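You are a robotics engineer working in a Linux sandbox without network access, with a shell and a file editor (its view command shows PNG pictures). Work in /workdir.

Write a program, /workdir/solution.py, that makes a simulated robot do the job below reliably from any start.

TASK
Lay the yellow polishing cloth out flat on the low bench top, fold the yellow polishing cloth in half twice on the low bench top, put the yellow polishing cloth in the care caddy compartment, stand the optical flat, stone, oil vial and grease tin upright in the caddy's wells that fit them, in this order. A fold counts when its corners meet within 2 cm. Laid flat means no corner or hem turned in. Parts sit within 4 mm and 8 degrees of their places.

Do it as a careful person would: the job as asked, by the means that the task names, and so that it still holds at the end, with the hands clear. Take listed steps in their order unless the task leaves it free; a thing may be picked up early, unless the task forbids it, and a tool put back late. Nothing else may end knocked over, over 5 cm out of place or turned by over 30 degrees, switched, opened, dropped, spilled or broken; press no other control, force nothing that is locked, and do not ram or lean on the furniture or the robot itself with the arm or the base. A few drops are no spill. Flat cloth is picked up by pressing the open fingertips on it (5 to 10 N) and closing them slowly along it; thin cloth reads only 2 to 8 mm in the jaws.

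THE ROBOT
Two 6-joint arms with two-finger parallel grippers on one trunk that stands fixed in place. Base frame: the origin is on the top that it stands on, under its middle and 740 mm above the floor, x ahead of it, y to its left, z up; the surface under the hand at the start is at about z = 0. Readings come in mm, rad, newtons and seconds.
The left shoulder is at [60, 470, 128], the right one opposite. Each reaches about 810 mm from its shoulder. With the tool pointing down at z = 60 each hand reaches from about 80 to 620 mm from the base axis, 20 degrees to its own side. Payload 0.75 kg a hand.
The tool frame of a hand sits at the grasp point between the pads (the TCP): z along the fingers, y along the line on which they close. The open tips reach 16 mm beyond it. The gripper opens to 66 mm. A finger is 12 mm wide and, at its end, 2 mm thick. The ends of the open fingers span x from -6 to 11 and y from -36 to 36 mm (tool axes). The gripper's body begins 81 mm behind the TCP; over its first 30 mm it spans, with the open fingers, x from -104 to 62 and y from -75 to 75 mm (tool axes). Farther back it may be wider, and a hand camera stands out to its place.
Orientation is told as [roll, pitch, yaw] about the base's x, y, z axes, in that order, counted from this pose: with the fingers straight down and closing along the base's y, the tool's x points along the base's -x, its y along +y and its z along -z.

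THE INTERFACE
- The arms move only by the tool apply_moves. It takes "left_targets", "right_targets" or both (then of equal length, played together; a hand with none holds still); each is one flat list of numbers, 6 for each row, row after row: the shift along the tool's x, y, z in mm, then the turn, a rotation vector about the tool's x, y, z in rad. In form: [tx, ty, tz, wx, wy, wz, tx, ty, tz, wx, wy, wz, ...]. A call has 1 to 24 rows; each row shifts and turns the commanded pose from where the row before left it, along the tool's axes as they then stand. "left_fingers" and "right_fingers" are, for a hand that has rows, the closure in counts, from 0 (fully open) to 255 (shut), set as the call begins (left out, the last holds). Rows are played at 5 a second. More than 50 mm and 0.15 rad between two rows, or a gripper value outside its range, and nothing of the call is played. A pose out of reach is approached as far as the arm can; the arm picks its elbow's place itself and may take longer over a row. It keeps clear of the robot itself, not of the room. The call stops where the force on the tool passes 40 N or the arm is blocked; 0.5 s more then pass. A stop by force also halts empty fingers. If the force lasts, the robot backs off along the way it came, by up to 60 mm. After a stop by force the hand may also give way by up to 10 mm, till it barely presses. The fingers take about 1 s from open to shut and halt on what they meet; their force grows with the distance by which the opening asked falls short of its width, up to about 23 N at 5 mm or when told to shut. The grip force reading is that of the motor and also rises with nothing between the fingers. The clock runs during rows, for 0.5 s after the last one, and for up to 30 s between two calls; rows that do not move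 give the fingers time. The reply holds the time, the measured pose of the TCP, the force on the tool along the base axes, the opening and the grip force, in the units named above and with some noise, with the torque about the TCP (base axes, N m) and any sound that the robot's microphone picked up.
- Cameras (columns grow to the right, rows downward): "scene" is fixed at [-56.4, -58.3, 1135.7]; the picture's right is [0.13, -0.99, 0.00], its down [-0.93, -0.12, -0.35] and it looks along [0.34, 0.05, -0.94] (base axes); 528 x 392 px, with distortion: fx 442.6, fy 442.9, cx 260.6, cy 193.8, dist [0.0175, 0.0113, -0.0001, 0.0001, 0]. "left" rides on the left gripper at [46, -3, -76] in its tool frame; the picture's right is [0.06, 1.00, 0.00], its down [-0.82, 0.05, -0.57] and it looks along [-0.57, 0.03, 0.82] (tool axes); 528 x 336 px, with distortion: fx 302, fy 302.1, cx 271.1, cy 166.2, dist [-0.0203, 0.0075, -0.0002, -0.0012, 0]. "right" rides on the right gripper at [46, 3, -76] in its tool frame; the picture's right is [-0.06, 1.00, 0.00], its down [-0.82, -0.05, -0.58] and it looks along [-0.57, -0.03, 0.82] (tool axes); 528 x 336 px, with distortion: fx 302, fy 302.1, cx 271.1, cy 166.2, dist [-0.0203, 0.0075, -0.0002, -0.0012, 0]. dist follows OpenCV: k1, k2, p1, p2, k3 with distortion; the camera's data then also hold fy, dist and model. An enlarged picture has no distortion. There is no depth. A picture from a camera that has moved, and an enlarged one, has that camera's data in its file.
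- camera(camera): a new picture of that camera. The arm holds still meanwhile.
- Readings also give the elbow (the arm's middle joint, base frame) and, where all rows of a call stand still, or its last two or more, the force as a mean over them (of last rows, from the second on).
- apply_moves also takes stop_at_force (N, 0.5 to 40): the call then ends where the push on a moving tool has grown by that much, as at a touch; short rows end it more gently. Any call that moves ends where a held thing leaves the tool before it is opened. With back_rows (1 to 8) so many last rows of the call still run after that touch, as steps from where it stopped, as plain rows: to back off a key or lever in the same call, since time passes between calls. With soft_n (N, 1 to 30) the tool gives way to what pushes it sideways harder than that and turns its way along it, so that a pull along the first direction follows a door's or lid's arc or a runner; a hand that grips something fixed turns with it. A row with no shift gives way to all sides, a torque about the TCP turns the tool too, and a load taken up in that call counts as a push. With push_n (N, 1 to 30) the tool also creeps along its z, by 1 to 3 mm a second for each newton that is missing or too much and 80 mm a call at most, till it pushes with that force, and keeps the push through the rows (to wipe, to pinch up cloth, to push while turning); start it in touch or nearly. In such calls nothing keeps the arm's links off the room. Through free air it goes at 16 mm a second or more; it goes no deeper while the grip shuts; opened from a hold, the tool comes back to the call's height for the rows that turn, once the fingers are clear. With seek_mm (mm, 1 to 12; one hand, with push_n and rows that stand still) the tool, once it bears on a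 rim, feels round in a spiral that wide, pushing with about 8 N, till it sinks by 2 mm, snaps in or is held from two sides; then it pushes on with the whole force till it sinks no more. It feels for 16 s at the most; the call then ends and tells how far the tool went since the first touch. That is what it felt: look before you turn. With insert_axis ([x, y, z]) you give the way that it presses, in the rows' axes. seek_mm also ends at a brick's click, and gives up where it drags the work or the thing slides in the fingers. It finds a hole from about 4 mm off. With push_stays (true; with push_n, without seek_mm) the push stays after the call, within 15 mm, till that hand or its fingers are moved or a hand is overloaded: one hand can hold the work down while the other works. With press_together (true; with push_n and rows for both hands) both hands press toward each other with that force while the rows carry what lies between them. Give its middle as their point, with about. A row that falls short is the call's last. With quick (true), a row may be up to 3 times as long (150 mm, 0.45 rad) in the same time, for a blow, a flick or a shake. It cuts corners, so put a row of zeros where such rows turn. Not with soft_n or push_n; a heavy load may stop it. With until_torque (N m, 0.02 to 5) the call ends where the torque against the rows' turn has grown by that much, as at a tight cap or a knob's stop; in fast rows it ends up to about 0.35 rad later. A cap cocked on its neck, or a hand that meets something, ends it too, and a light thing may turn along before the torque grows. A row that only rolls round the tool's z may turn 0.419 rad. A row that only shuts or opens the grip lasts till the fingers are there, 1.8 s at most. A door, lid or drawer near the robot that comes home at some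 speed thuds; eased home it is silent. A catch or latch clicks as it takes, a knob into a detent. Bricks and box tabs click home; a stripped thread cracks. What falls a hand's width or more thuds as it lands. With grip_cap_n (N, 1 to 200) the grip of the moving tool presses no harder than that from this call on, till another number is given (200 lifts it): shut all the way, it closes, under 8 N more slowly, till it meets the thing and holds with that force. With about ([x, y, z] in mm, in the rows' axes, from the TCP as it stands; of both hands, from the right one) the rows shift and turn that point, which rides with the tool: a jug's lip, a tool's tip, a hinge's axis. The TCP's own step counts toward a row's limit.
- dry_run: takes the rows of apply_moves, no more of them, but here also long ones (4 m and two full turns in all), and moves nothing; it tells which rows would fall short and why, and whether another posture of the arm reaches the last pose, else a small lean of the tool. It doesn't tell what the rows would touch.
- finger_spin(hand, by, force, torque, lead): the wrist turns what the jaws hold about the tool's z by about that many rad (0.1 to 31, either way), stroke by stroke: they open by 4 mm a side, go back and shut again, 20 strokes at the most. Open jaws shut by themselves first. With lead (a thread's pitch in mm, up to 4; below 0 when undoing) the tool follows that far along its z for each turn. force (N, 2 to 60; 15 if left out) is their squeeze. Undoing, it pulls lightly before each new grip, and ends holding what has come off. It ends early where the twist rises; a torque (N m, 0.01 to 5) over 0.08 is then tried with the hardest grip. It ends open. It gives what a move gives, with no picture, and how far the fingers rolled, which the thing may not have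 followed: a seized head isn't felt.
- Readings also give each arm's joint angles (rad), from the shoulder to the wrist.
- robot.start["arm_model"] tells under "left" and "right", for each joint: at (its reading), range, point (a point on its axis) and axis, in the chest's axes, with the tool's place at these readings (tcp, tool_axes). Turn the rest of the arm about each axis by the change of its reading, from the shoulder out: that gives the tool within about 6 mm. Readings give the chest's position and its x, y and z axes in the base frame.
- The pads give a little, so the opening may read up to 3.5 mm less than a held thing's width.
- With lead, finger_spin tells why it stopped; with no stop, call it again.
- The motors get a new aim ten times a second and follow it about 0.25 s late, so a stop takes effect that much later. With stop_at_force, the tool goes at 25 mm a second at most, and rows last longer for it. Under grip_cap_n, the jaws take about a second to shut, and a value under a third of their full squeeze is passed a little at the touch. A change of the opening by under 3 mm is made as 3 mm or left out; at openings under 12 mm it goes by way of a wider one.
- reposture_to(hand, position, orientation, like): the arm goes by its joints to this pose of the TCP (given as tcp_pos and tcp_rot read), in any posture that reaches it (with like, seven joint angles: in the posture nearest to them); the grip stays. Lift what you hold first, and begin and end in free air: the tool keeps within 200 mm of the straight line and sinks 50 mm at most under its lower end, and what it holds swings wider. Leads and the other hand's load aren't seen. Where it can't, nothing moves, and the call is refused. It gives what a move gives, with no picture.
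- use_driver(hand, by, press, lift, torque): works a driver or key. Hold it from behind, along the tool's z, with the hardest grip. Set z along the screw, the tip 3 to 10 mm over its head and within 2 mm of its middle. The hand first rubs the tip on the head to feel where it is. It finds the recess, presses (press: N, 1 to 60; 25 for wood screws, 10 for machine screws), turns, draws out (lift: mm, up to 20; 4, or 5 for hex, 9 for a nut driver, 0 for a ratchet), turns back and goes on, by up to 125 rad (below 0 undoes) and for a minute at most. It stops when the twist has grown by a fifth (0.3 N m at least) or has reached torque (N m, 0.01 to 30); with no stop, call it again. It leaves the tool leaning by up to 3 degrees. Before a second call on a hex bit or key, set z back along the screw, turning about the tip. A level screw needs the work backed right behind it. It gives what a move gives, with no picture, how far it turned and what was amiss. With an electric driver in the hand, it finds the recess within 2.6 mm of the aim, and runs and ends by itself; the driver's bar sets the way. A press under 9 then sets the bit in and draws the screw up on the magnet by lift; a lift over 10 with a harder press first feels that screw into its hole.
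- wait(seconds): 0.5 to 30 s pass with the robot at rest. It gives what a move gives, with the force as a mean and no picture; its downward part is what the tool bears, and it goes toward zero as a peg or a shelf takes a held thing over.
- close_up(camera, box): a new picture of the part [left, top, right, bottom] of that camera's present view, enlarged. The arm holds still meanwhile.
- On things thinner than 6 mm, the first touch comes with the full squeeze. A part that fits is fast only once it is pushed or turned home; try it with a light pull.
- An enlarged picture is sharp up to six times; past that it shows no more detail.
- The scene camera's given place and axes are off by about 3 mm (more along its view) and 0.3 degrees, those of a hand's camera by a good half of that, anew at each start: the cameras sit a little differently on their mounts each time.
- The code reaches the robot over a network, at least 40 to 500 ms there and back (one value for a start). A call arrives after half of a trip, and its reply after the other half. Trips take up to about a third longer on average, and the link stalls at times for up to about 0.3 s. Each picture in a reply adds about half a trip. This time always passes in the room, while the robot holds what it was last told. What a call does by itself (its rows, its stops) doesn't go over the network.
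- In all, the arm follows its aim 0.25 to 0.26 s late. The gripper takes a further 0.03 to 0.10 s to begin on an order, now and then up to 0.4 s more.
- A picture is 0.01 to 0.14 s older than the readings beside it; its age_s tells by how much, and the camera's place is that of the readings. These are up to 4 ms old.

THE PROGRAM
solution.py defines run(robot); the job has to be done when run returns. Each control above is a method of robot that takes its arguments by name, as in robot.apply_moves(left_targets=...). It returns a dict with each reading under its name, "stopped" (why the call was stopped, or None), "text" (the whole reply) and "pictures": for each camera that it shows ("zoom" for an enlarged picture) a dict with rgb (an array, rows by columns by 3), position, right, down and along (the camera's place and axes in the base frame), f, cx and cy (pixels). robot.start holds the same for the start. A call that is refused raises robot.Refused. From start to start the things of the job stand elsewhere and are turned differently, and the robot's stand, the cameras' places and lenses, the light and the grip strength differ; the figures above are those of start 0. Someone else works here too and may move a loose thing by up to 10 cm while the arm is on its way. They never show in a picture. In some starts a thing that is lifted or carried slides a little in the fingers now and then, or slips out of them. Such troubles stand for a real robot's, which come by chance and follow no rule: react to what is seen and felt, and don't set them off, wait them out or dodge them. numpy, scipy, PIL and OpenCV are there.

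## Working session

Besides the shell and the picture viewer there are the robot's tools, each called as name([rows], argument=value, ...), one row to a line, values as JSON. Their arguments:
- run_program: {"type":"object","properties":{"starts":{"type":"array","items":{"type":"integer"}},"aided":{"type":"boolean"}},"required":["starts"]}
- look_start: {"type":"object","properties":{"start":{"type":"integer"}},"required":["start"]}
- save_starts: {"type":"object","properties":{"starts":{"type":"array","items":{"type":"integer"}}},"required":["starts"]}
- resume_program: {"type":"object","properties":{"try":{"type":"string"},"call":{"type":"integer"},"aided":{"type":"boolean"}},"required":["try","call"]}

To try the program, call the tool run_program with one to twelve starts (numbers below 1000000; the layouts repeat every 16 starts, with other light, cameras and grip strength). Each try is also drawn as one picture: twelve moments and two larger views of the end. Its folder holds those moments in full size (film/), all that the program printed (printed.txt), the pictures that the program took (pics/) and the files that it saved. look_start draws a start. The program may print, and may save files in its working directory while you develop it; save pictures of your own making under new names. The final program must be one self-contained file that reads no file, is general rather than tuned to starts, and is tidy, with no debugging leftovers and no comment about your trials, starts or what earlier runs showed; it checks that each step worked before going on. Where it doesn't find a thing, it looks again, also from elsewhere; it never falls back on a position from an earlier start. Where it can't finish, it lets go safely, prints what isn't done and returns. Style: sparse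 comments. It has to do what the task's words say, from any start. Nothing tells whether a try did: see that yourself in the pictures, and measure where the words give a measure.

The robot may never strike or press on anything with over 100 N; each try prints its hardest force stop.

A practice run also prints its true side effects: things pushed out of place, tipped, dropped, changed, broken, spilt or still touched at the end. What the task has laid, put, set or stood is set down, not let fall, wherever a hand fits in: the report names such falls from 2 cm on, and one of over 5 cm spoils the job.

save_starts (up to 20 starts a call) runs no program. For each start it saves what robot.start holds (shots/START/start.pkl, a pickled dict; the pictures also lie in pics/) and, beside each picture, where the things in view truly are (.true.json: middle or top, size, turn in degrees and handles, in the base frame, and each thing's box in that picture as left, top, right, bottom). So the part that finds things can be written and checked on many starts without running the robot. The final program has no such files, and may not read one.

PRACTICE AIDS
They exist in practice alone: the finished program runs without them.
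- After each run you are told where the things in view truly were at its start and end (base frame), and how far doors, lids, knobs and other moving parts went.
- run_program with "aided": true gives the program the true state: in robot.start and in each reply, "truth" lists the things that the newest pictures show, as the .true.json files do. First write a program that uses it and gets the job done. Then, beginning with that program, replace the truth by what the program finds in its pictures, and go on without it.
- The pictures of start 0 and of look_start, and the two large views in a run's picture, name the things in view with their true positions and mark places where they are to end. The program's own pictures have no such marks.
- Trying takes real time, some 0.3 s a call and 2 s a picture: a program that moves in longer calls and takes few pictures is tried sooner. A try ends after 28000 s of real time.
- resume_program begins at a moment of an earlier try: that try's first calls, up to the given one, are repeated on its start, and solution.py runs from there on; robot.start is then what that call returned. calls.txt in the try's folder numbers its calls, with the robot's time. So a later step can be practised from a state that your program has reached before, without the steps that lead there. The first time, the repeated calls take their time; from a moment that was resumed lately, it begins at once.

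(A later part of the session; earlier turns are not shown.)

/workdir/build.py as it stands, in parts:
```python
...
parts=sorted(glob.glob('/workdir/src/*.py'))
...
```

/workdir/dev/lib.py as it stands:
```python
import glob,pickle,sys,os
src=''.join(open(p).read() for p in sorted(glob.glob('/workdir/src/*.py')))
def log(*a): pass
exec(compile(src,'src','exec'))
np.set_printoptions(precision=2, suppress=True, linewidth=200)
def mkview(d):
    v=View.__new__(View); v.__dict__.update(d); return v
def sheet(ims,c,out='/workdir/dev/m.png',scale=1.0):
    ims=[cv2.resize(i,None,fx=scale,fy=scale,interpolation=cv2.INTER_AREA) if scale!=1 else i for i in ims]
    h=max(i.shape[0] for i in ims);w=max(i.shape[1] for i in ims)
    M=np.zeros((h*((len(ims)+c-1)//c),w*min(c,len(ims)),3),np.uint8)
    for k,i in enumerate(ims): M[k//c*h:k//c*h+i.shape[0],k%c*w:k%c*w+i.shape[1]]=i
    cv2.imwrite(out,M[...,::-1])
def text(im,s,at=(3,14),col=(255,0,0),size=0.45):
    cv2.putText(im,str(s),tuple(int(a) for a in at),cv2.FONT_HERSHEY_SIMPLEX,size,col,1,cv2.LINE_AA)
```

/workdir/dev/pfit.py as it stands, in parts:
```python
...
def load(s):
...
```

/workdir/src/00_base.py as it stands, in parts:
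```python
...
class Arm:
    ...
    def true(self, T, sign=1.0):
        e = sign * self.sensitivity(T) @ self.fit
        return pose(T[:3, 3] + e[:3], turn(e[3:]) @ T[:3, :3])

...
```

View /workdir/dev/m.png

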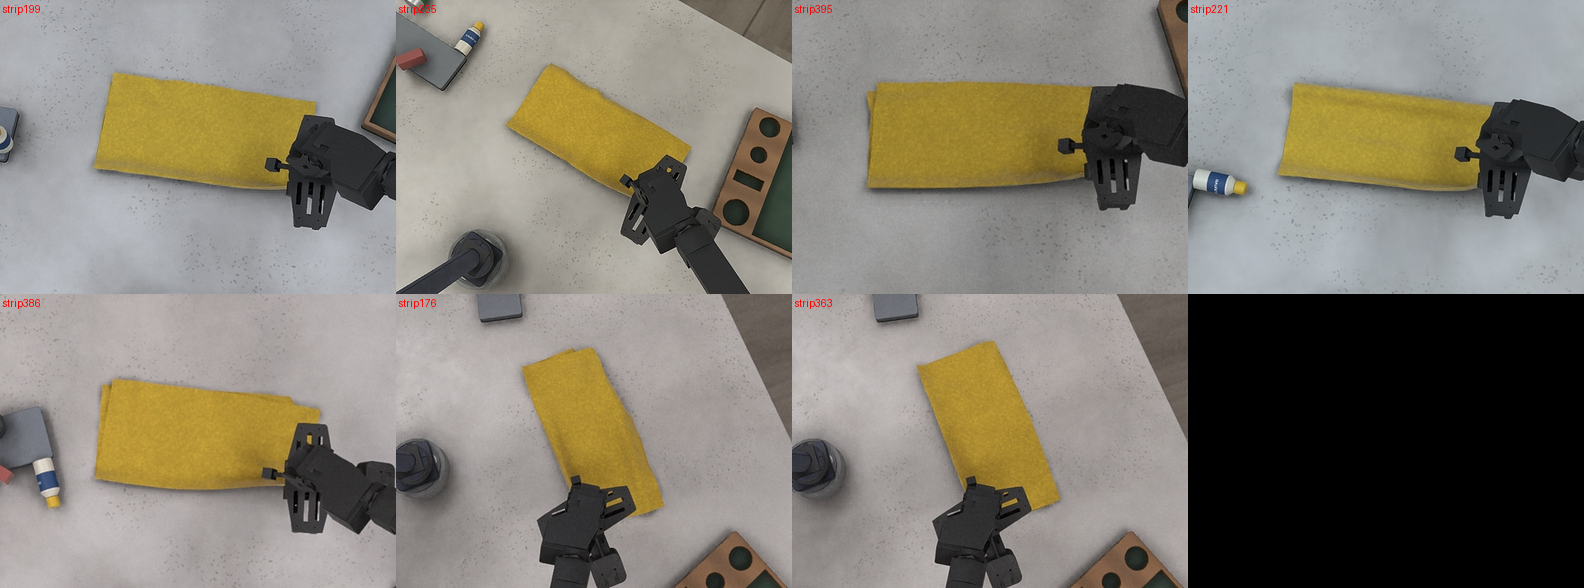

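```bash
cd /workdir
cat src/25_parts.py; cat exp/e3[89].py 2>/dev/null | head -60; python3 - <<'E'
import json,glob
for s in range(16):
    T=json.load(open(glob.glob(f'shots/{s}/pics/*scene.true.json')[0]))
    T=T['things'] if isinstance(T,dict) and 'things' in T else T
    if s==0: print(T)
E
```

```text
# ---------------------------------------------------------------- finding the parts

PARTS = ("flat", "stone", "vial", "tin")
HALF = {"flat": vec(22, 22, 16), "stone": vec(9, 25, 17), "vial": vec(14, 14, 36), "tin": vec(18, 18, 18)}
BOARD_HALF = vec(130, 40, 9)
# Coloured bands: colour, radius, lower and upper end, and whether each end's face shows that colour.
BANDS = {"flat": [("dark", 21.4, -15.4, 15.4, True, True)], "stone": [("red", None, -17.0, 17.0, True, True)],
         "vial": [("blue", 13.8, -14.5, 9.8, False, False), ("yellow", 8.5, 20.8, 35.3, False, True)],
         "tin": [("green", 18.0, -2.0, 17.0, False, True)]}
SLIDE, SLIDE_AND_TILT = np.eye(6)[[0, 1, 5]], np.eye(6)


def tint(view, colour):
    """How much (0 to 1) each pixel has of this colour."""
    r, g, b = cv2.split(cv2.GaussianBlur((view.rgb / view.white).astype(np.float32), (0, 0), 0.6))
    value, lo, hi = {"red": (np.minimum(r - g, r - 2 * g + b) / (r + 0.05), 0.1, 0.36),
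                     "green": ((g - np.maximum(r, b)) / (g + 0.05), 0.06, 0.33),
                     "blue": ((b - np.maximum(r, g)) / (b + 0.05), 0.12, 0.42),
                     "yellow": ((np.minimum(r, g) - b) / (r + 0.05), 0.18, 0.52),
                     "dark": (-np.log((r + g + b) / 3 + 0.02), 0.25, 2.0)}[colour]
    return np.clip((value - lo) / (hi - lo), 0, 1)


def layers_of(name, views):
    """One picture for each view and band, bright where the band's colour is."""
    layers = []
    for view in views:
        for band in BANDS[name]:
            layer = copy.copy(view)
            layer.band, layer.tint, layer.rgb_seen = band, tint(view, band[0]), view.rgb
            layer.rgb = np.dstack([255 * layer.tint ** 2] * 3)
            layers.append(layer)
    return layers


def rim_of(name, band, eye):
    """Points, tangents and outward directions of a band's outline as seen from eye, in the part's frame."""
    _, radius, low, high, *faces = band
    pieces, marks = [], np.linspace(0.1, 0.9, 7)[:, None]
    if radius is None:
        half = HALF[name] - 0.4
        for k, (s, t) in ((k, st) for k in range(3) for st in ((1, 1), (1, -1), (-1, 1), (-1, -1))):
            run, a, b = np.roll(np.eye(3), -k, 0) * [[1], [s], [t]]
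            if (eye @ a > half @ abs(a)) != (eye @ b > half @ abs(b)):
                pieces.append(((a + b + run * (2 * marks - 1)) * half, run, a + b))
    else:
        toward, spread = bearing(eye), math.acos(min(1.0, radius / max(norm(eye[:2]), 1e-6)))
        for s in (-1, 1) if spread > 0.3 else ():
            out = heading(toward + s * spread)
            pieces.append((radius * out + UP * (low + (high - low) * marks), UP, out))
        for z, sign, coloured in zip((low, high), (-1, 1), faces):
            behind = coloured and sign * (eye[2] - z) > 0
            a = np.linspace(-0.93, 0.93, 14) * (math.pi - spread if behind else spread) + toward + math.pi * behind
            out = np.c_[np.cos(a), np.sin(a), 0 * a]
            pieces.append((radius * out + z * UP, np.cross(UP, out), out if behind else sign * UP))
    P, D, out = (np.vstack([np.broadcast_to(piece[k], piece[0].shape) for piece in pieces]) for k in range(3))
    return P, D * np.where((np.cross(D, out) * (eye - P)).sum(1) > 0, 1, -1)[:, None]


def contrasts(name, layers, T, shifts, reach):
    """How well (0 to 1) the part's outline follows its colour's edges, at this pose moved by each shift."""
    total, count = 0.0, 0
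    for layer in layers:
        P, D = rim_of(name, layer.band, apply(inv(T), layer.eye))
        P, D = apply(T, P), D @ T[:3, :3].T
        uv = layer.project(P)
        keep = layer.shows(uv)
        if keep.any():
            n = (layer.project(P + D) - uv)[keep, ::-1] * [1, -1]
            n *= max(1.5, reach * layer.scale(T[:3, 3])) / np.linalg.norm(n, axis=1, keepdims=True).clip(1e-6)
            moves = layer.project(T[:3, 3] + shifts) - layer.project(T[:3, 3])
            inner, outer = (cv2.remap(layer.tint, (uv[keep] + s * n + moves[:, None]).astype(np.float32), None,
                                      cv2.INTER_LINEAR, borderMode=cv2.BORDER_REPLICATE) for s in (-1, 1))
            total = total + np.clip((inner - outer) / (0.17 if name == "flat" else 0.6), -0.5, 1).sum(1)
            count += keep.sum()
    return np.zeros(len(shifts)) + total / max(count, 30)


def contrast(name, layers, T):
    return contrasts(name, layers, T, np.zeros((1, 3)), 1.2)[0]


def refine(name, layers, T, reaches, free):
    """Fits the part's pose; the rows of free are the shifts and turns that it may make."""
    def moved(x):
        x = x @ free
        return pose(T[:3, 3] + x[:3], turn(x[3:]) @ T[:3, :3])

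    def edges(x, layer):
        M = moved(x)
        P, D = rim_of(name, layer.band, apply(inv(M), layer.eye))
        P = P @ M[:3, :3].T
        return P + M[:3, 3], D @ M[:3, :3].T, free[:, :3] + np.cross(free[:, 3:], P[:, None])

    return moved(fit_edges(layers, edges, np.zeros(len(free)), abs(free) @ [15, 15, 15, 0.5, 0.5, 0.5], reaches, darker=True)[0])


def blob_score(name, layers, P):
    """How much the pictures show a patch of the part's colour and size, clear of its surround, at these points."""
    total, seen = 0.0, 0.0
    for layer in layers:
        size = {"dark": 20.0, "red": 19.0, "green": 16.0, "blue": 14.0, "yellow": 9.0}[layer.band[0]] * layer.scale(P.mean(0))
        image = layer.tint
        if name == "flat":
            glare = (layer.rgb_seen > np.minimum(1.1 * layer.white, 235)).all(2).astype(np.uint8)
            image = np.maximum(np.clip(1.75 * image - 0.2, 0, 1), cv2.dilate(cv2.morphologyEx(glare, cv2.MORPH_OPEN, disc(size / 5)), disc(size / 6)))
        image = cv2.GaussianBlur(image, (0, 0), 0.4 * size)
        uv = layer.project(P)
        samples = [ndimage.map_coordinates(image, (uv + d).T[::-1], order=1, mode="nearest")
                   for d in np.vstack([(0, 0), circle((0, 0), 2.1 * size, 10)])]
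        ring = np.sort(samples[1:], axis=0)
        weight = layer.shows(uv) * (0.4 if layer.band[0] == "yellow" else 1.0)
        total, seen = total + weight * (samples[0] - (ring[-3] + ring.mean(0)) / 2), seen + weight
    return total / np.maximum(seen, 0.75 * np.max(seen) + 1e-6)


def hull_of(name):
    half = HALF[name]
    rim = rectangle((0, 0), half[:2]) if name == "stone" else circle((0, 0), half[0], 16)
    return np.vstack([level(rim, -half[2]), level(rim, half[2])])


def height_of(name, R):
    """How far the part reaches below its middle when turned so."""
    if name == "stone":
        return abs(R[2]) @ HALF[name]
    return HALF[name][0] * norm(R[2, :2]) + HALF[name][2] * abs(R[2, 2])


def postures(name):
    """Ways in which the part may rest squarely, and ways in which it may lean."""
    def spun(tilts, count, full=math.pi):
        return [turn([0, 0, full * k / count]) @ turn(np.radians([*t, 0])) for t in tilts for k in range(count)]

    if name == "stone":
        return spun([(0, 0), (0, 90), (90, 0)], 18), spun([(0, 45), (0, -45), (40, 0), (-40, 0)], 6)
    if name == "flat":
        return spun([(0, 0)], 1) + spun([(0, 90)], 18), spun([(0, 30), (0, 60)], 10, 2 * math.pi)
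    return (spun([(0, 0), (0, 180)], 1) + spun([(0, 90)], 36, 2 * math.pi),
            spun([(0, 35), (0, 65), (0, 120)], 10, 2 * math.pi))


def fit_part(name, views, near, floors=(0.0, 2 * BOARD_HALF[2])):
    """The pose of the part that the first view shows about at near, and how well it fits all the views."""
    layers, ray = layers_of(name, views), near - views[0].eye
    band = UP * sum(BANDS[name][0][2:4]) / 2
    shifts = level(Grid((-18, -18), (19, 19), 1.5).points().reshape(-1, 2))
    resting, leaning_ways = postures(name)
    kinds = [([(R, floor + height_of(name, R)) for R in resting for floor in floors], SLIDE, 0.1)]
    if len(views) > 1:
        kinds.append(([(R, z) for R in leaning_ways for z in (22.0, 28.0, 34.0)], SLIDE_AND_TILT, 0.0))
    fits = []
    for ways, free, bonus in kinds:
        trials = []
        for R, z in ways:
            T = pose(near - R @ band + (z + (R @ band)[2] - near[2]) * ray / ray[2], R)
            scores = contrasts(name, layers, T, shifts, 2.0)
            trials.append((scores.max(), shifted(T, shifts[scores.argmax()])))
        for _, T in sorted(trials, key=lambda trial: -trial[0])[:5]:
            T = refine(name, layers, T, (2.5, 2, 1.5) if free is SLIDE else (5, 4, 3, 2, 1.5), free)
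            fits.append((contrast(name, layers, T), bonus, T))
    quality, _, T = max(fits, key=lambda fit: fit[0] + fit[1])
    return T, quality


def glass_up(views, T):
    """Above 0 if the flat's glass is at its upper end, below 0 if at the other, 0 if no picture tells."""
    votes = 0.0
    for view, end in ((v, e) for v in views for e in (1, -1)):
        facing = unit(view.eye - apply(T, 15.5 * end * UP)) @ T[:3, 2] * end
        rings = [view.project(apply(T, level(circle((0, 0), r, 24), 15.5 * end))) for r in (13.0, 19.6)]
        shown = view.shows(rings[0]) & view.shows(rings[1])
        if facing > 0.25 and shown.sum() >= 12:
            inner, rim = (ndimage.map_coordinates(view.rgb[..., 1] + 8.0, uv[shown].T[::-1], order=1) for uv in rings)
            votes += end * facing * np.clip(np.median(np.log(inner / rim)) - 0.055, -0.05, 0.1)
    return votes


def spots_of(name, views, allowed, count=4):
    """The likeliest places of the part among the allowed cells of the bench, each with the view that shows it best."""
    P = level(BENCH.points()[allowed], 25.0)
    score, best = np.zeros(BENCH.shape), np.zeros((len(views), len(P)))
    for k, view in enumerate(views):
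        shown = ((P - view.eye) @ view.T[:3, 2] > 60) & view.shows(view.project(P))
        if shown.any():
            best[k, shown] = blob_score(name, layers_of(name, [view]), P[shown])
    score[allowed] = best.max(0)
    peaks = np.flatnonzero(((score == ndimage.maximum_filter(score, 11)) & (score > 0.03))[allowed])
    return [(P[i], views[best[:, i].argmax()]) for i in peaks[np.argsort(-score[allowed][peaks])][:count]]


def paint_board(grid, T):
    inner, outer = (grid.fill(apply(T, level(rectangle((0, 0), BOARD_HALF[:2] + d)))) for d in (0, 24))
    return 2.0 * inner - outer


def guess_board(view):
    r, g, b = cv2.split(cv2.blur((view.rgb / view.white).astype(np.float32), (3, 3)))
    slate = ((b - r) / (g + 0.05) > 0.05) & (g > 0.42) & (g < 0.82)
    top = BENCH.warp(view, slate.astype(np.float32) - 0.3 * (g > 0.82), 2 * BOARD_HALF[2]).astype(np.float32)
    top *= BENCH.points()[..., 0] > 40
    score, T = best_match([(top, paint_board)], 165, np.radians(np.arange(0, 180, 4)))
    return T if score > 8000 else None


def fit_board(views, T, reaches=(10, 6, 3, 2)):
    P, N = along_outline(rectangle((0, 0), BOARD_HALF[:2]), 4.0, 10.0)

    def edges(x, view):
        M = flat_pose(*x)
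        out = level(N) @ M[:3, :3].T
        Q = apply(M, level(P))
        Q[:, 2] = 2 * BOARD_HALF[2] * (((view.eye - Q) * out).sum(1) < 0)
        return Q, np.cross(UP, out), np.stack([Q * 0 + (1, 0, 0), Q * 0 + (0, 1, 0), np.cross(UP, Q - M[:3, 3])], 1)

    x, share = fit_edges(views, edges, [*T[:2, 3], yaw_of(T)], (10, 10, 0.1), reaches, darker=True)
    return flat_pose(*x), share
[{'name': 'yellow polishing cloth', 'centre': [420.0, 336.0, 20.0], 'corners': [[352.0, 245.0, 26.0], [388.0, 196.0, 14.0], [462.0, 412.0, 1.0], [420.0, 444.0, 16.0]], 'top_z': 84.0, 'own_corners': [[476.0, 338.0, 1.0], [420.0, 444.0, 16.0], [404.0, 343.0, 84.0], [357.0, 239.0, 1.0]], 'lies_open': 0.24, 'box': [106, 135, 191, 185]}, {'name': 'low bench top', 'top': [230.0, -200.0, 0.0], 'size': [1480.0, 780.0], 'yaw': 90.0}, {'name': 'care caddy compartment', 'top': [417.0, -125.0, 5.0], 'size': [212.0, 212.0], 'yaw': 161.0}, {'name': 'wooden care caddy', 'centre': [405.0, -158.0, 11.0], 'size': [230.0, 300.0, 22.0], 'yaw': 161.0, 'tilt': 0, 'foot_top_z': [0.0, 22.0], 'box': [253, 128, 389, 247]}, {'name': 'round optical flat', 'centre': [302.0, 496.0, 34.0], 'size': [44.0, 44.0, 32.0], 'yaw': -50.0, 'tilt': 0, 'foot_top_z': [18.0, 50.0], 'box': [62, 177, 83, 197]}, {'name': 'red deburring stone', 'centre': [232.0, 338.0, 35.0], 'size': [18.0, 50.0, 34.0], 'yaw': 44.0, 'tilt': 0, 'foot_top_z': [18.0, 52.0], 'box': [114, 210, 137, 230]}, {'name': 'small oil vial', 'centre': [245.0, 252.0, 54.0], 'size': [28.0, 28.0, 72.0], 'yaw': 174.0, 'tilt': 0, 'foot_top_z': [18.0, 90.0], 'box': [151, 209, 165, 226]}, {'name': 'small grease tin', 'centre': [267.0, 402.0, 36.0], 'size': [36.0, 36.0, 36.0], 'yaw': 88.0, 'tilt': 0, 'foot_top_z': [18.0, 54.0], 'box': [95, 195, 113, 212]}, {'name': 'grey care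 kit board', 'centre': [266.0, 375.0, 9.0], 'size': [260.0, 80.0, 18.0], 'yaw': 88.0, 'tilt': 0, 'foot_top_z': [0.0, 18.0], 'box': [65, 188, 169, 231]}]
```

```bash
cd /workdir; python3 - <<'E'
import json,glob
for s in range(16):
    T={t['name'].split()[-1]:t for t in json.load(open(glob.glob(f'shots/{s}/pics/*scene.true.json')[0]))}
    print(s, ' | '.join('%s %s y%d t%d'%(n[:2],[int(x) for x in T[n]['centre']],T[n]['yaw'],T[n]['tilt']) for n in ('flat','stone','vial','tin','board','caddy') if n in T))
E
ls exp; cat dev/pfit.py | head -50; grep -l "parts" exp/*.py
```

```text
count.txt
dbg.py
e10.py
e11.py
e12.py
e13.py
e14.py
e15.py
e16.py
e17.py
e18.py
e19.py
e2.py
e20.py
e21.py
e22.py
e23.py
e24.py
e25.py
e26.py
e27.py
e28.py
e29.py
e3.py
e30.py
e31.py
e32.py
e33.py
e34.py
e35.py
e36.py
e37.py
e4.py
e40.py
e41.py
e42.py
e43.py
e44.py
e45.py
e46.py
e5.py
e6.py
e7.py
e8.py
e9.py
var.txt
from lib import *
import time
def load(s):
    D=pickle.load(open(f'/workdir/runs/054_start{s}/parts.pkl','rb'))
    for n in PARTS:
        D[n]=[mkview(d) for d in D[n]]
        D[n][0].white=D['white']
        for v in D[n][1:]:
            T=v.T; v.T=v.mount; v.hidden=fingers_in(v,66); v.T=T
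    w=np.median([white_of(v) for n in PARTS for v in D[n][1:]],0)
    for n in PARTS:
        for v in D[n][1:]: v.white=white_of(v)
    return D
def near(n,v,c):
    A=np.linalg.norm(BENCH.points()-c[:2],axis=2)<45
    return spots_of(n,[v],A)[0][0]
def draw(n,v,T,size=130):
    uv=v.project(T[:3,3]); k=size/110/v.scale(T[:3,3])
    A=np.array([[k,0,size/2-k*uv[0]],[0,k,size/2-k*uv[1]]])
    rgb=v.rgb.copy()
    if v.hidden is not None: rgb[v.hidden]=rgb[v.hidden]//2+[60,0,0]
    im=cv2.warpAffine(rgb,A,(size,size),flags=cv2.INTER_CUBIC)
    for b in BANDS[n]:
        P,D=rim_of(n,b,apply(inv(T),v.eye))
        for q in v.project(apply(T,P))*k+A[:,2]: 
            if 0<=q.min() and q.max()<size-1: im[int(q[1]+.5),int(q[0]+.5)]=(255,0,255)
    return im
if __name__=='__main__':
    ims=[]
    for s in (0,1,3,4,6,7,9,11,13,15):
        D=load(s); out=[]
        for n in PARTS:
            c=np.array(D['truth'][n]['centre'],float); t0=time.time()
            V=[D[n][k] for k in (0,1,-1)]
            T,q=fit_part(n,V,near(n,V[0],c))
            tilt=math.degrees(math.acos(np.clip(T[2,2],-1,1)))
            out.append('%s %s t%.0f/%d q%.2f %.1fs'%(n,(T[:3,3]-c).round(1),tilt,D['truth'][n]['tilt'],q,time.time()-t0))
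            ims+=[draw(n,v,T) for v in V]
        print(s,' | '.join(out))
    sheet(ims,12)
exp/e36.py
exp/e40.py
exp/e41.py
exp/e42.py
exp/e43.py
exp/e44.py
exp/e45.py
exp/e46.pyTraceback (most recent call last):
  File "<stdin>", line 3, in <module>
TypeError: string indices must be integers, not 'str'
```

```bash
cd /workdir; python3 - <<'E'
import json,glob
for s in range(16):
    T=json.load(open(glob.glob(f'shots/{s}/pics/*scene.true.json')[0]))
    T=T['things'] if isinstance(T,dict) and 'things' in T else T
    T={t['name'].split()[-1]:t for t in T}
    print(s, ' | '.join('%s %s y%d t%d'%(n[:2],[int(x) for x in T[n]['centre']],T[n]['yaw'],T[n]['tilt']) for n in ('flat','stone','vial','tin','board','caddy') if n in T))
E
cat exp/e36.py; python3 dev/pfit.py | cut -c1-220
```

```text
0 fl [302, 496, 34] y-50 t0 | st [232, 338, 35] y44 t0 | vi [245, 252, 54] y174 t0 | ti [267, 402, 36] y88 t0 | bo [266, 375, 9] y88 t0 | ca [405, -158, 11] y161 t0
1 fl [223, 482, 34] y-4 t0 | st [230, 322, 35] y-124 t0 | vi [331, 261, 14] y-89 t90 | ti [342, 400, 18] y-89 t90 | bo [256, 375, 9] y89 t0 | ca [436, -189, 11] y6 t0
2 fl [235, 467, 34] y-59 t0 | st [230, 386, 35] y106 t0 | vi [335, 214, 14] y-165 t90 | ti [298, 402, 36] y79 t0 | bo [265, 370, 9] y100 t0 | ca [408, -248, 11] y142 t0
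3 fl [344, 466, 34] y7 t0 | st [331, 397, 35] y177 t0 | vi [162, 305, 14] y67 t90 | ti [323, 237, 18] y-112 t90 | bo [288, 359, 9] y68 t0 | ca [454, -208, 11] y10 t0
4 fl [231, 529, 22] y-2 t90 | st [124, 329, 17] y177 t0 | vi [206, 187, 14] y173 t90 | ti [226, 366, 36] y158 t0 | bo [194, 357, 9] y81 t0 | ca [352, -209, 11] y-13 t0
5 fl [297, 409, 25] y175 t37 | st [246, 251, 9] y9 t90 | vi [178, 307, 54] y43 t0 | ti [205, 390, 36] y99 t0 | bo [218, 356, 9] y70 t0 | ca [375, -263, 11] y-152 t0
6 fl [293, 235, 34] y90 t0 | st [229, 221, 35] y-28 t0 | vi [217, 145, 14] y-70 t90 | ti [269, 310, 36] y144 t0 | bo [251, 276, 9] y110 t0 | ca [423, -296, 11] y-84 t0
7 fl [273, 523, 34] y160 t0 | st [248, 340, 29] y69 t34 | vi [398, 316, 14] y-96 t90 | ti [389, 512, 18] y95 t90 | bo [304, 427, 9] y89 t0 | ca [381, -198, 11] y-69 t0
8 fl [241, 474, 34] y18 t0 | st [242, 312, 35] y78 t0 | vi [303, 415, 54] y60 t0 | ti [247, 367, 36] y119 t0 | bo [249, 346, 9] y78 t0 | ca [427, -221, 11] y20 t0
9 fl [258, 430, 34] y174 t0 | st [308, 295, 9] y164 t90 | vi [202, 218, 54] y142 t0 | ti [173, 361, 18] y-105 t90 | bo [241, 320, 9] y74 t0 | ca [447, -246, 11] y-8 t0
10 fl [296, 234, 34] y40 t0 | st [199, 304, 9] y-63 t90 | vi [297, 400, 54] y77 t0 | ti [234, 376, 36] y35 t0 | bo [272, 359, 9] y91 t0 | ca [372, -111, 11] y-148 t0
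11 fl [204, 520, 22] y-155 t90 | st [325, 322, 9] y34 t90 | vi [229, 326, 54] y146 t0 | ti [256, 382, 36] y87 t0 | bo [255, 354, 9] y87 t0 | ca [381, -229, 11] y-73 t0
12 fl [390, 338, 22] y-69 t90 | st [284, 301, 35] y160 t0 | vi [398, 271, 14] y-76 t90 | ti [293, 377, 36] y104 t0 | bo [300, 350, 9] y104 t0 | ca [445, -310, 11] y11 t0
13 fl [306, 417, 22] y101 t90 | st [194, 228, 9] y41 t90 | vi [338, 328, 14] y-78 t90 | ti [213, 377, 36] y155 t0 | bo [253, 295, 9] y101 t0 | ca [402, -163, 11] y-127 t0
14 fl [320, 498, 22] y98 t90 | st [282, 308, 35] y-95 t0 | vi [341, 416, 14] y97 t90 | ti [218, 475, 36] y-42 t0 | bo [252, 386, 9] y99 t0 | ca [367, -191, 11] y-33 t0
15 fl [224, 499, 34] y51 t0 | st [260, 285, 35] y176 t0 | vi [327, 460, 14] y82 t90 | ti [313, 383, 18] y-98 t90 | bo [230, 388, 9] y86 t0 | ca [386, -79, 11] y-134 t0
def run(robot):
    rig=Rig(robot); bench=Bench(rig); h='left'; arm=rig.arm[h]; t0=time.time()
    bench.calibrate(); dump_cal(rig); bench.overview(); T=truth(rig); data={'truth':T,'scene':rig.scene.__dict__,'white':bench.white}
    data['tiles']=[v.__dict__ for v in rig.tiles((100,120),(440,560),330)]
    names=[n for n in ('flat','stone','vial','tin') if n in T]; log(names,len(data['tiles']))
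    for n in names:
        data[n]=[rig.zoom(np.array(T[n]['centre'])+box((0,0),50)).__dict__]
    for n in names:
        P=np.array(T[n]['centre'],float); C=[]
        for yaw in np.radians(np.arange(-180,180,20)):
            W=pose(at(P-heading(yaw)*55,128),pointing_down(yaw))
            if ease(arm,[W])>0.06 and norm((W[:3,3]-arm.shoulder)[:2])>200: C.append((arm.inverse(W)[0][5],W))
        C.sort(key=lambda c:c[0])
        for r in (-1.3,0,1.3):
            if not C: break
            W=min(C,key=lambda c:abs(c[0]-r))[1]
            try: rig.travel({h:W},128)
            except Failed as e: log(n,'FAILED',W[:3,3],rig.state['text'][-300:]); continue
            b=rig.where(h); v=rig.look(h); v.tool=rig.where(h); data[n].append(v.__dict__); log(n,r,v.fixed,rig.where(h)[:3,3]-b[:3,3])
    dump('parts',data); log('wall',time.time()-t0,rig.state['time_s'])
0 flat [-0.6 -3.2  0. ] t0/0 q0.85 0.5s | stone [-0.4 -3.6  0. ] t0/0 q0.99 1.2s | vial [-0.6 -3.3  0. ] t0/0 q0.77 1.8s | tin [-0.2 -2.9  0. ] t0/0 q0.93 0.7s
1 flat [0.7 5.6 0. ] t0/0 q0.69 0.5s | stone [1.9 7.1 0. ] t0/0 q0.93 0.9s | vial [1.2 7.4 0. ] t90/90 q0.86 1.4s | tin [1.6 7.1 0. ] t90/90 q0.78 0.8s
3 flat [-5.  0.  0.] t0/0 q0.76 0.5s | stone [-4.1  0.3  0. ] t0/0 q0.93 1.0s | vial [-4.3 -0.6 -0. ] t90/90 q0.87 1.7s | tin [-4.5 -0.7  0. ] t90/90 q0.86 0.8s
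4 flat [-3.4 -1.7  0. ] t90/90 q0.80 0.6s | stone [-3. -1.  0.] t0/0 q0.77 1.0s | vial [-2.1 -0.1 -0. ] t90/90 q0.90 1.7s | tin [-3.2 -1.1  0. ] t0/0 q0.91 0.8s
6 flat [-4.  -8.4  0. ] t0/0 q0.92 0.6s | stone [-3.3 -8.5  0. ] t0/0 q0.94 1.1s | vial [-3.3 -8.2  0. ] t90/90 q0.85 1.7s | tin [-4.5 -8.7  0. ] t0/0 q0.93 0.8s
7 flat [ 1.8 -2.7  0. ] t0/0 q0.71 0.5s | stone [ 1.4 -2.  -0.2] t33/34 q0.93 1.0s | vial [ 0.5 -2.8  0. ] t90/90 q0.66 1.4s | tin [ 2.6 -3.4  0. ] t90/90 q0.86 0.8s
9 flat [-3.  -2.6  0. ] t0/0 q0.69 0.5s | stone [-3.3 -2.5  0. ] t90/90 q0.85 1.1s | vial [-2.4 -1.8  0. ] t0/0 q0.75 1.8s | tin [-3.8 -2.4  0. ] t90/90 q0.86 0.8s
11 flat [-5.7  7.8 -0. ] t90/90 q0.86 0.5s | stone [-5.   7.9  0. ] t90/90 q0.88 1.1s | vial [-4.9  7.4  0. ] t0/0 q0.71 1.7s | tin [-5.5  7.5  0. ] t0/0 q0.89 0.9s
13 flat [-5.1 -2.   0. ] t90/90 q1.00 0.5s | stone [-5.  -0.9  0. ] t90/90 q0.89 1.0s | vial [-5.5 -1.3  0. ] t90/90 q0.89 1.7s | tin [-4.  -1.1  0. ] t0/0 q0.91 0.8s
15 flat [-5.8 12.5  0. ] t0/0 q0.82 0.6s | stone [-4.9 11.5  0. ] t0/0 q0.97 0.9s | vial [-5.5 13.   0. ] t90/90 q0.89 1.6s | tin [-4.7 12.1  0. ] t90/90 q0.86 0.9s
```

```bash
cd /workdir; grep -B6 -A2 FAILED runs/063_start13/log.txt | cut -c1-200 | tail -22; grep -B4 FAILED runs/063_start8/log.txt | cut -c1-200 | head -8; grep -B4 FAILED runs/063_start12/log.txt | cut -c1-200 | head; grep -h -B4 STOP runs/063_start[03]/log.txt | cut -c1-220; tail -5 runs/063_start13/calls.txt | cut -c1-200
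```

```text
  catch [(array([402.3,  27.4, 331.9]), 0.004969397473096402), (array([ 345.3, -118.2,  351.6]), 73.5581922306331)]
  caught 2.5 [ -5.7 -19.4  20.3]
  hand over
  catch [(array([392. ,  -5.3, 284.6]), 3.9074725374313273)]
  caught 2.3 [-5.6 19.4 15.8]
  hand over
FAILED the left hand cannot reach [281. 174. 224.]
c04 area 25291 t 350.6 call 190
   quad [151.9 161.1 168.3 159.5] [ 1.9  2.5 14.8  5.1]
 pair 5.4 [350.5 141.7] [200.2 119.2] 313 True
  plan (array([ 0., 90.]), array([-0.5,  0.2]), np.float64(-1.0), np.float64(81.0)) 0.0
FAILED the right hand cannot reach [159. 106. 140.]
--
c05 area 25285 t 362.1 call 197
   quad [152.4 160.8 167.4 159.8] [ 1.8  2.8 14.   5.4]
c02 area 44010 t 287.9 call 173
   quad [380.3 325.3  73.3 196.8] [19.   6.9 18.4 66.2]
 pair 6.0 [356.4  60.1] [93.2 90.5] 313 True
  plan (array([0., 0.]), array([0.4, 0. ]), np.float64(1.0), np.float64(-83.0)) 4.0
FAILED the left hand cannot reach [ 84.  93. 140.]
   quad [158.2 159.  158.  149.5] [0.4 3.3 3.  0.9]
 pair 4.8 [376.4 -36.1] [374.7 118.5] 313 True
  plan (array([0., 0.]), array([-0.2,  0. ]), np.float64(1.0), np.float64(-1.0)) 0.0
  pinch [('left', array([-2. , -4.7,  2.6]), 4.4), ('right', array([-4.3,  1.3,  3.2]), 6.8)]
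    STOP 221 stopped in row 21 (left hand): the held thing left the tool; the commanded pose is now the measured one [0.0, 2.8]
--
 pair 5.6 [364.8 197.8] [246.6 -74. ] 313 True
  plan (array([0., 0.]), array([0., 0.]), np.float64(-1.0), np.float64(23.0)) 0.0
  pinch [('left', array([-1.2, -2.5, -0.6]), 3.4), ('right', array([-0. ,  0.8, -0.5]), 2.6)]
   hung [[580, 97, 319], [586, -193, 315], [593, -204, 65], [591, 102, 77]] [3.0, 2.4] [[573, 88, 337], [574, -176, 330]]
    STOP 362 stopped in row 8 (left hand): the held thing left the tool; the commanded pose is now the measured one [0.0, 2.4]
--
   quad [238.8 276.7 240.9 115. ] [12.2  9.   4.9 28.9]
 pair 4.4 [378.1   4.5] [221.2 140.5] 313 True
  plan (array([0., 0.]), array([ 0. , -0.3]), np.float64(1.0), np.float64(-49.0)) 0.0
  pinch [('left', array([-2.4,  0. ,  0.4]), 5.3), ('right', array([-3.2,  2.9,  1.5]), 3.1)]
    STOP 112 stopped in row 24 (left hand): the force on the tool passed its limit at 40 N (the readings are from after the stop); the commanded pose is now the measured one [4.3, 2.9]
--
 pair 5.6 [ 482.1 -199.2] [485.9  71.6] 313 True
  plan (array([0., 0.]), array([0.2, 0. ]), np.float64(1.0), np.float64(1.0)) 0.0
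  pinch [('left', array([-0.8, -6. ,  1.4]), 4.3), ('right', array([-1.4,  0.4, -0.7]), 8.2)]
   hung [[120, -184, 332], [120, 81, 312], [111, 87, 65], [70, -159, 78]] [4.3, 8.4] [[112, 87, 329], [113, -175, 328]]
    STOP 303 stopped in row 4 (right hand): the held thing left the tool; the commanded pose is now the measured one [4.3, 0.0]
166 235.3 s camera
167 238.0 s apply_moves
168 241.6 s apply_moves
169 243.8 s apply_moves
170 245.3 s apply_moves
```

```bash
cd /workdir; cat dev/fake.py | head -70; cat build.py; python3 - <<'E'
import sys; sys.path.insert(0,'dev')
from lib import *
ims=[]
import glob
for s in (0,6,11):
    f=sorted(glob.glob(f'runs/054_start{s}/parts.pkl'))[0]
    D=pickle.load(open(f,'rb'))
    for n in ('flat','tin'):
        ims.append(mkview(D[n][1]).rgb[::-1,::-1])
fs=sorted(glob.glob('runs/063_start0/pics/*right.png'))
print(fs[:12])
for f in fs[3:6]: ims.append(cv2.imread(f)[::-1,::-1,::-1])
sheet(ims,3)
E
```

```text
from lib import *
class Fake:
    def __init__(s,k=0):
        s.start=pickle.load(open(f'/workdir/shots/{k}/start.pkl','rb'))
def fake_rig(k=0):
    rig=Rig.__new__(Rig); rig.robot=Fake(k); rig.state=dict(rig.robot.start)
    chest=np.array(rig.state['chest position'],float)
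    rig.arm={h:Arm(rig.state['arm_model'][h],chest) for h in HANDS}; rig.scene=View(rig.state['pictures']['scene']); rig.speckles=None
    rig.mount_error={h:np.zeros(3) for h in HANDS}
    return rig
def put(rig,h,T):
    rig.state[h+'_tcp_pos']=T[:3,3].tolist(); rig.state[h+'_tcp_rot']=Rotation.from_matrix(T[:3,:3]@DOWN_AXES).as_euler('xyz').tolist()
if __name__=='__main__':
    rig=fake_rig(); h='right'; put(rig,h,pose(vec(230,-20,130),pointing_down(2.2,(0.3,0.1))))
    def play(paths,fingers=None,**o):
        for T in paths[h]:
            a=rig.arm[h]; print(T[:3,3],a.inverse(T)[0],round(a.margin(T),2),round(norm(T[:3,3]-a.hand*T[:3,2]-a.shoulder)))
        put(rig,h,T)
    rig.play=play; rig.park(h)
import sys,glob
parts=sorted(glob.glob('/workdir/src/*.py'))
s=''.join(open(p).read() for p in parts)
if len(sys.argv)>1:
    s+='\n\n'+open('/workdir/exp/dbg.py').read()+'\n\n'+open(sys.argv[1]).read()
open('/workdir/solution.py','w').write(s)
compile(s,'solution.py','exec')
['runs/063_start0/pics/000_right.png', 'runs/063_start0/pics/037_right.png', 'runs/063_start0/pics/038_right.png', 'runs/063_start0/pics/042_right.png', 'runs/063_start0/pics/046_right.png', 'runs/063_start0/pics/061_right.png', 'runs/063_start0/pics/099_right.png', 'runs/063_start0/pics/102_right.png', 'runs/063_start0/pics/108_right.png', 'runs/063_start0/pics/287_right.png', 'runs/063_start0/pics/290_right.png', 'runs/063_start0/pics/295_right.png']
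```

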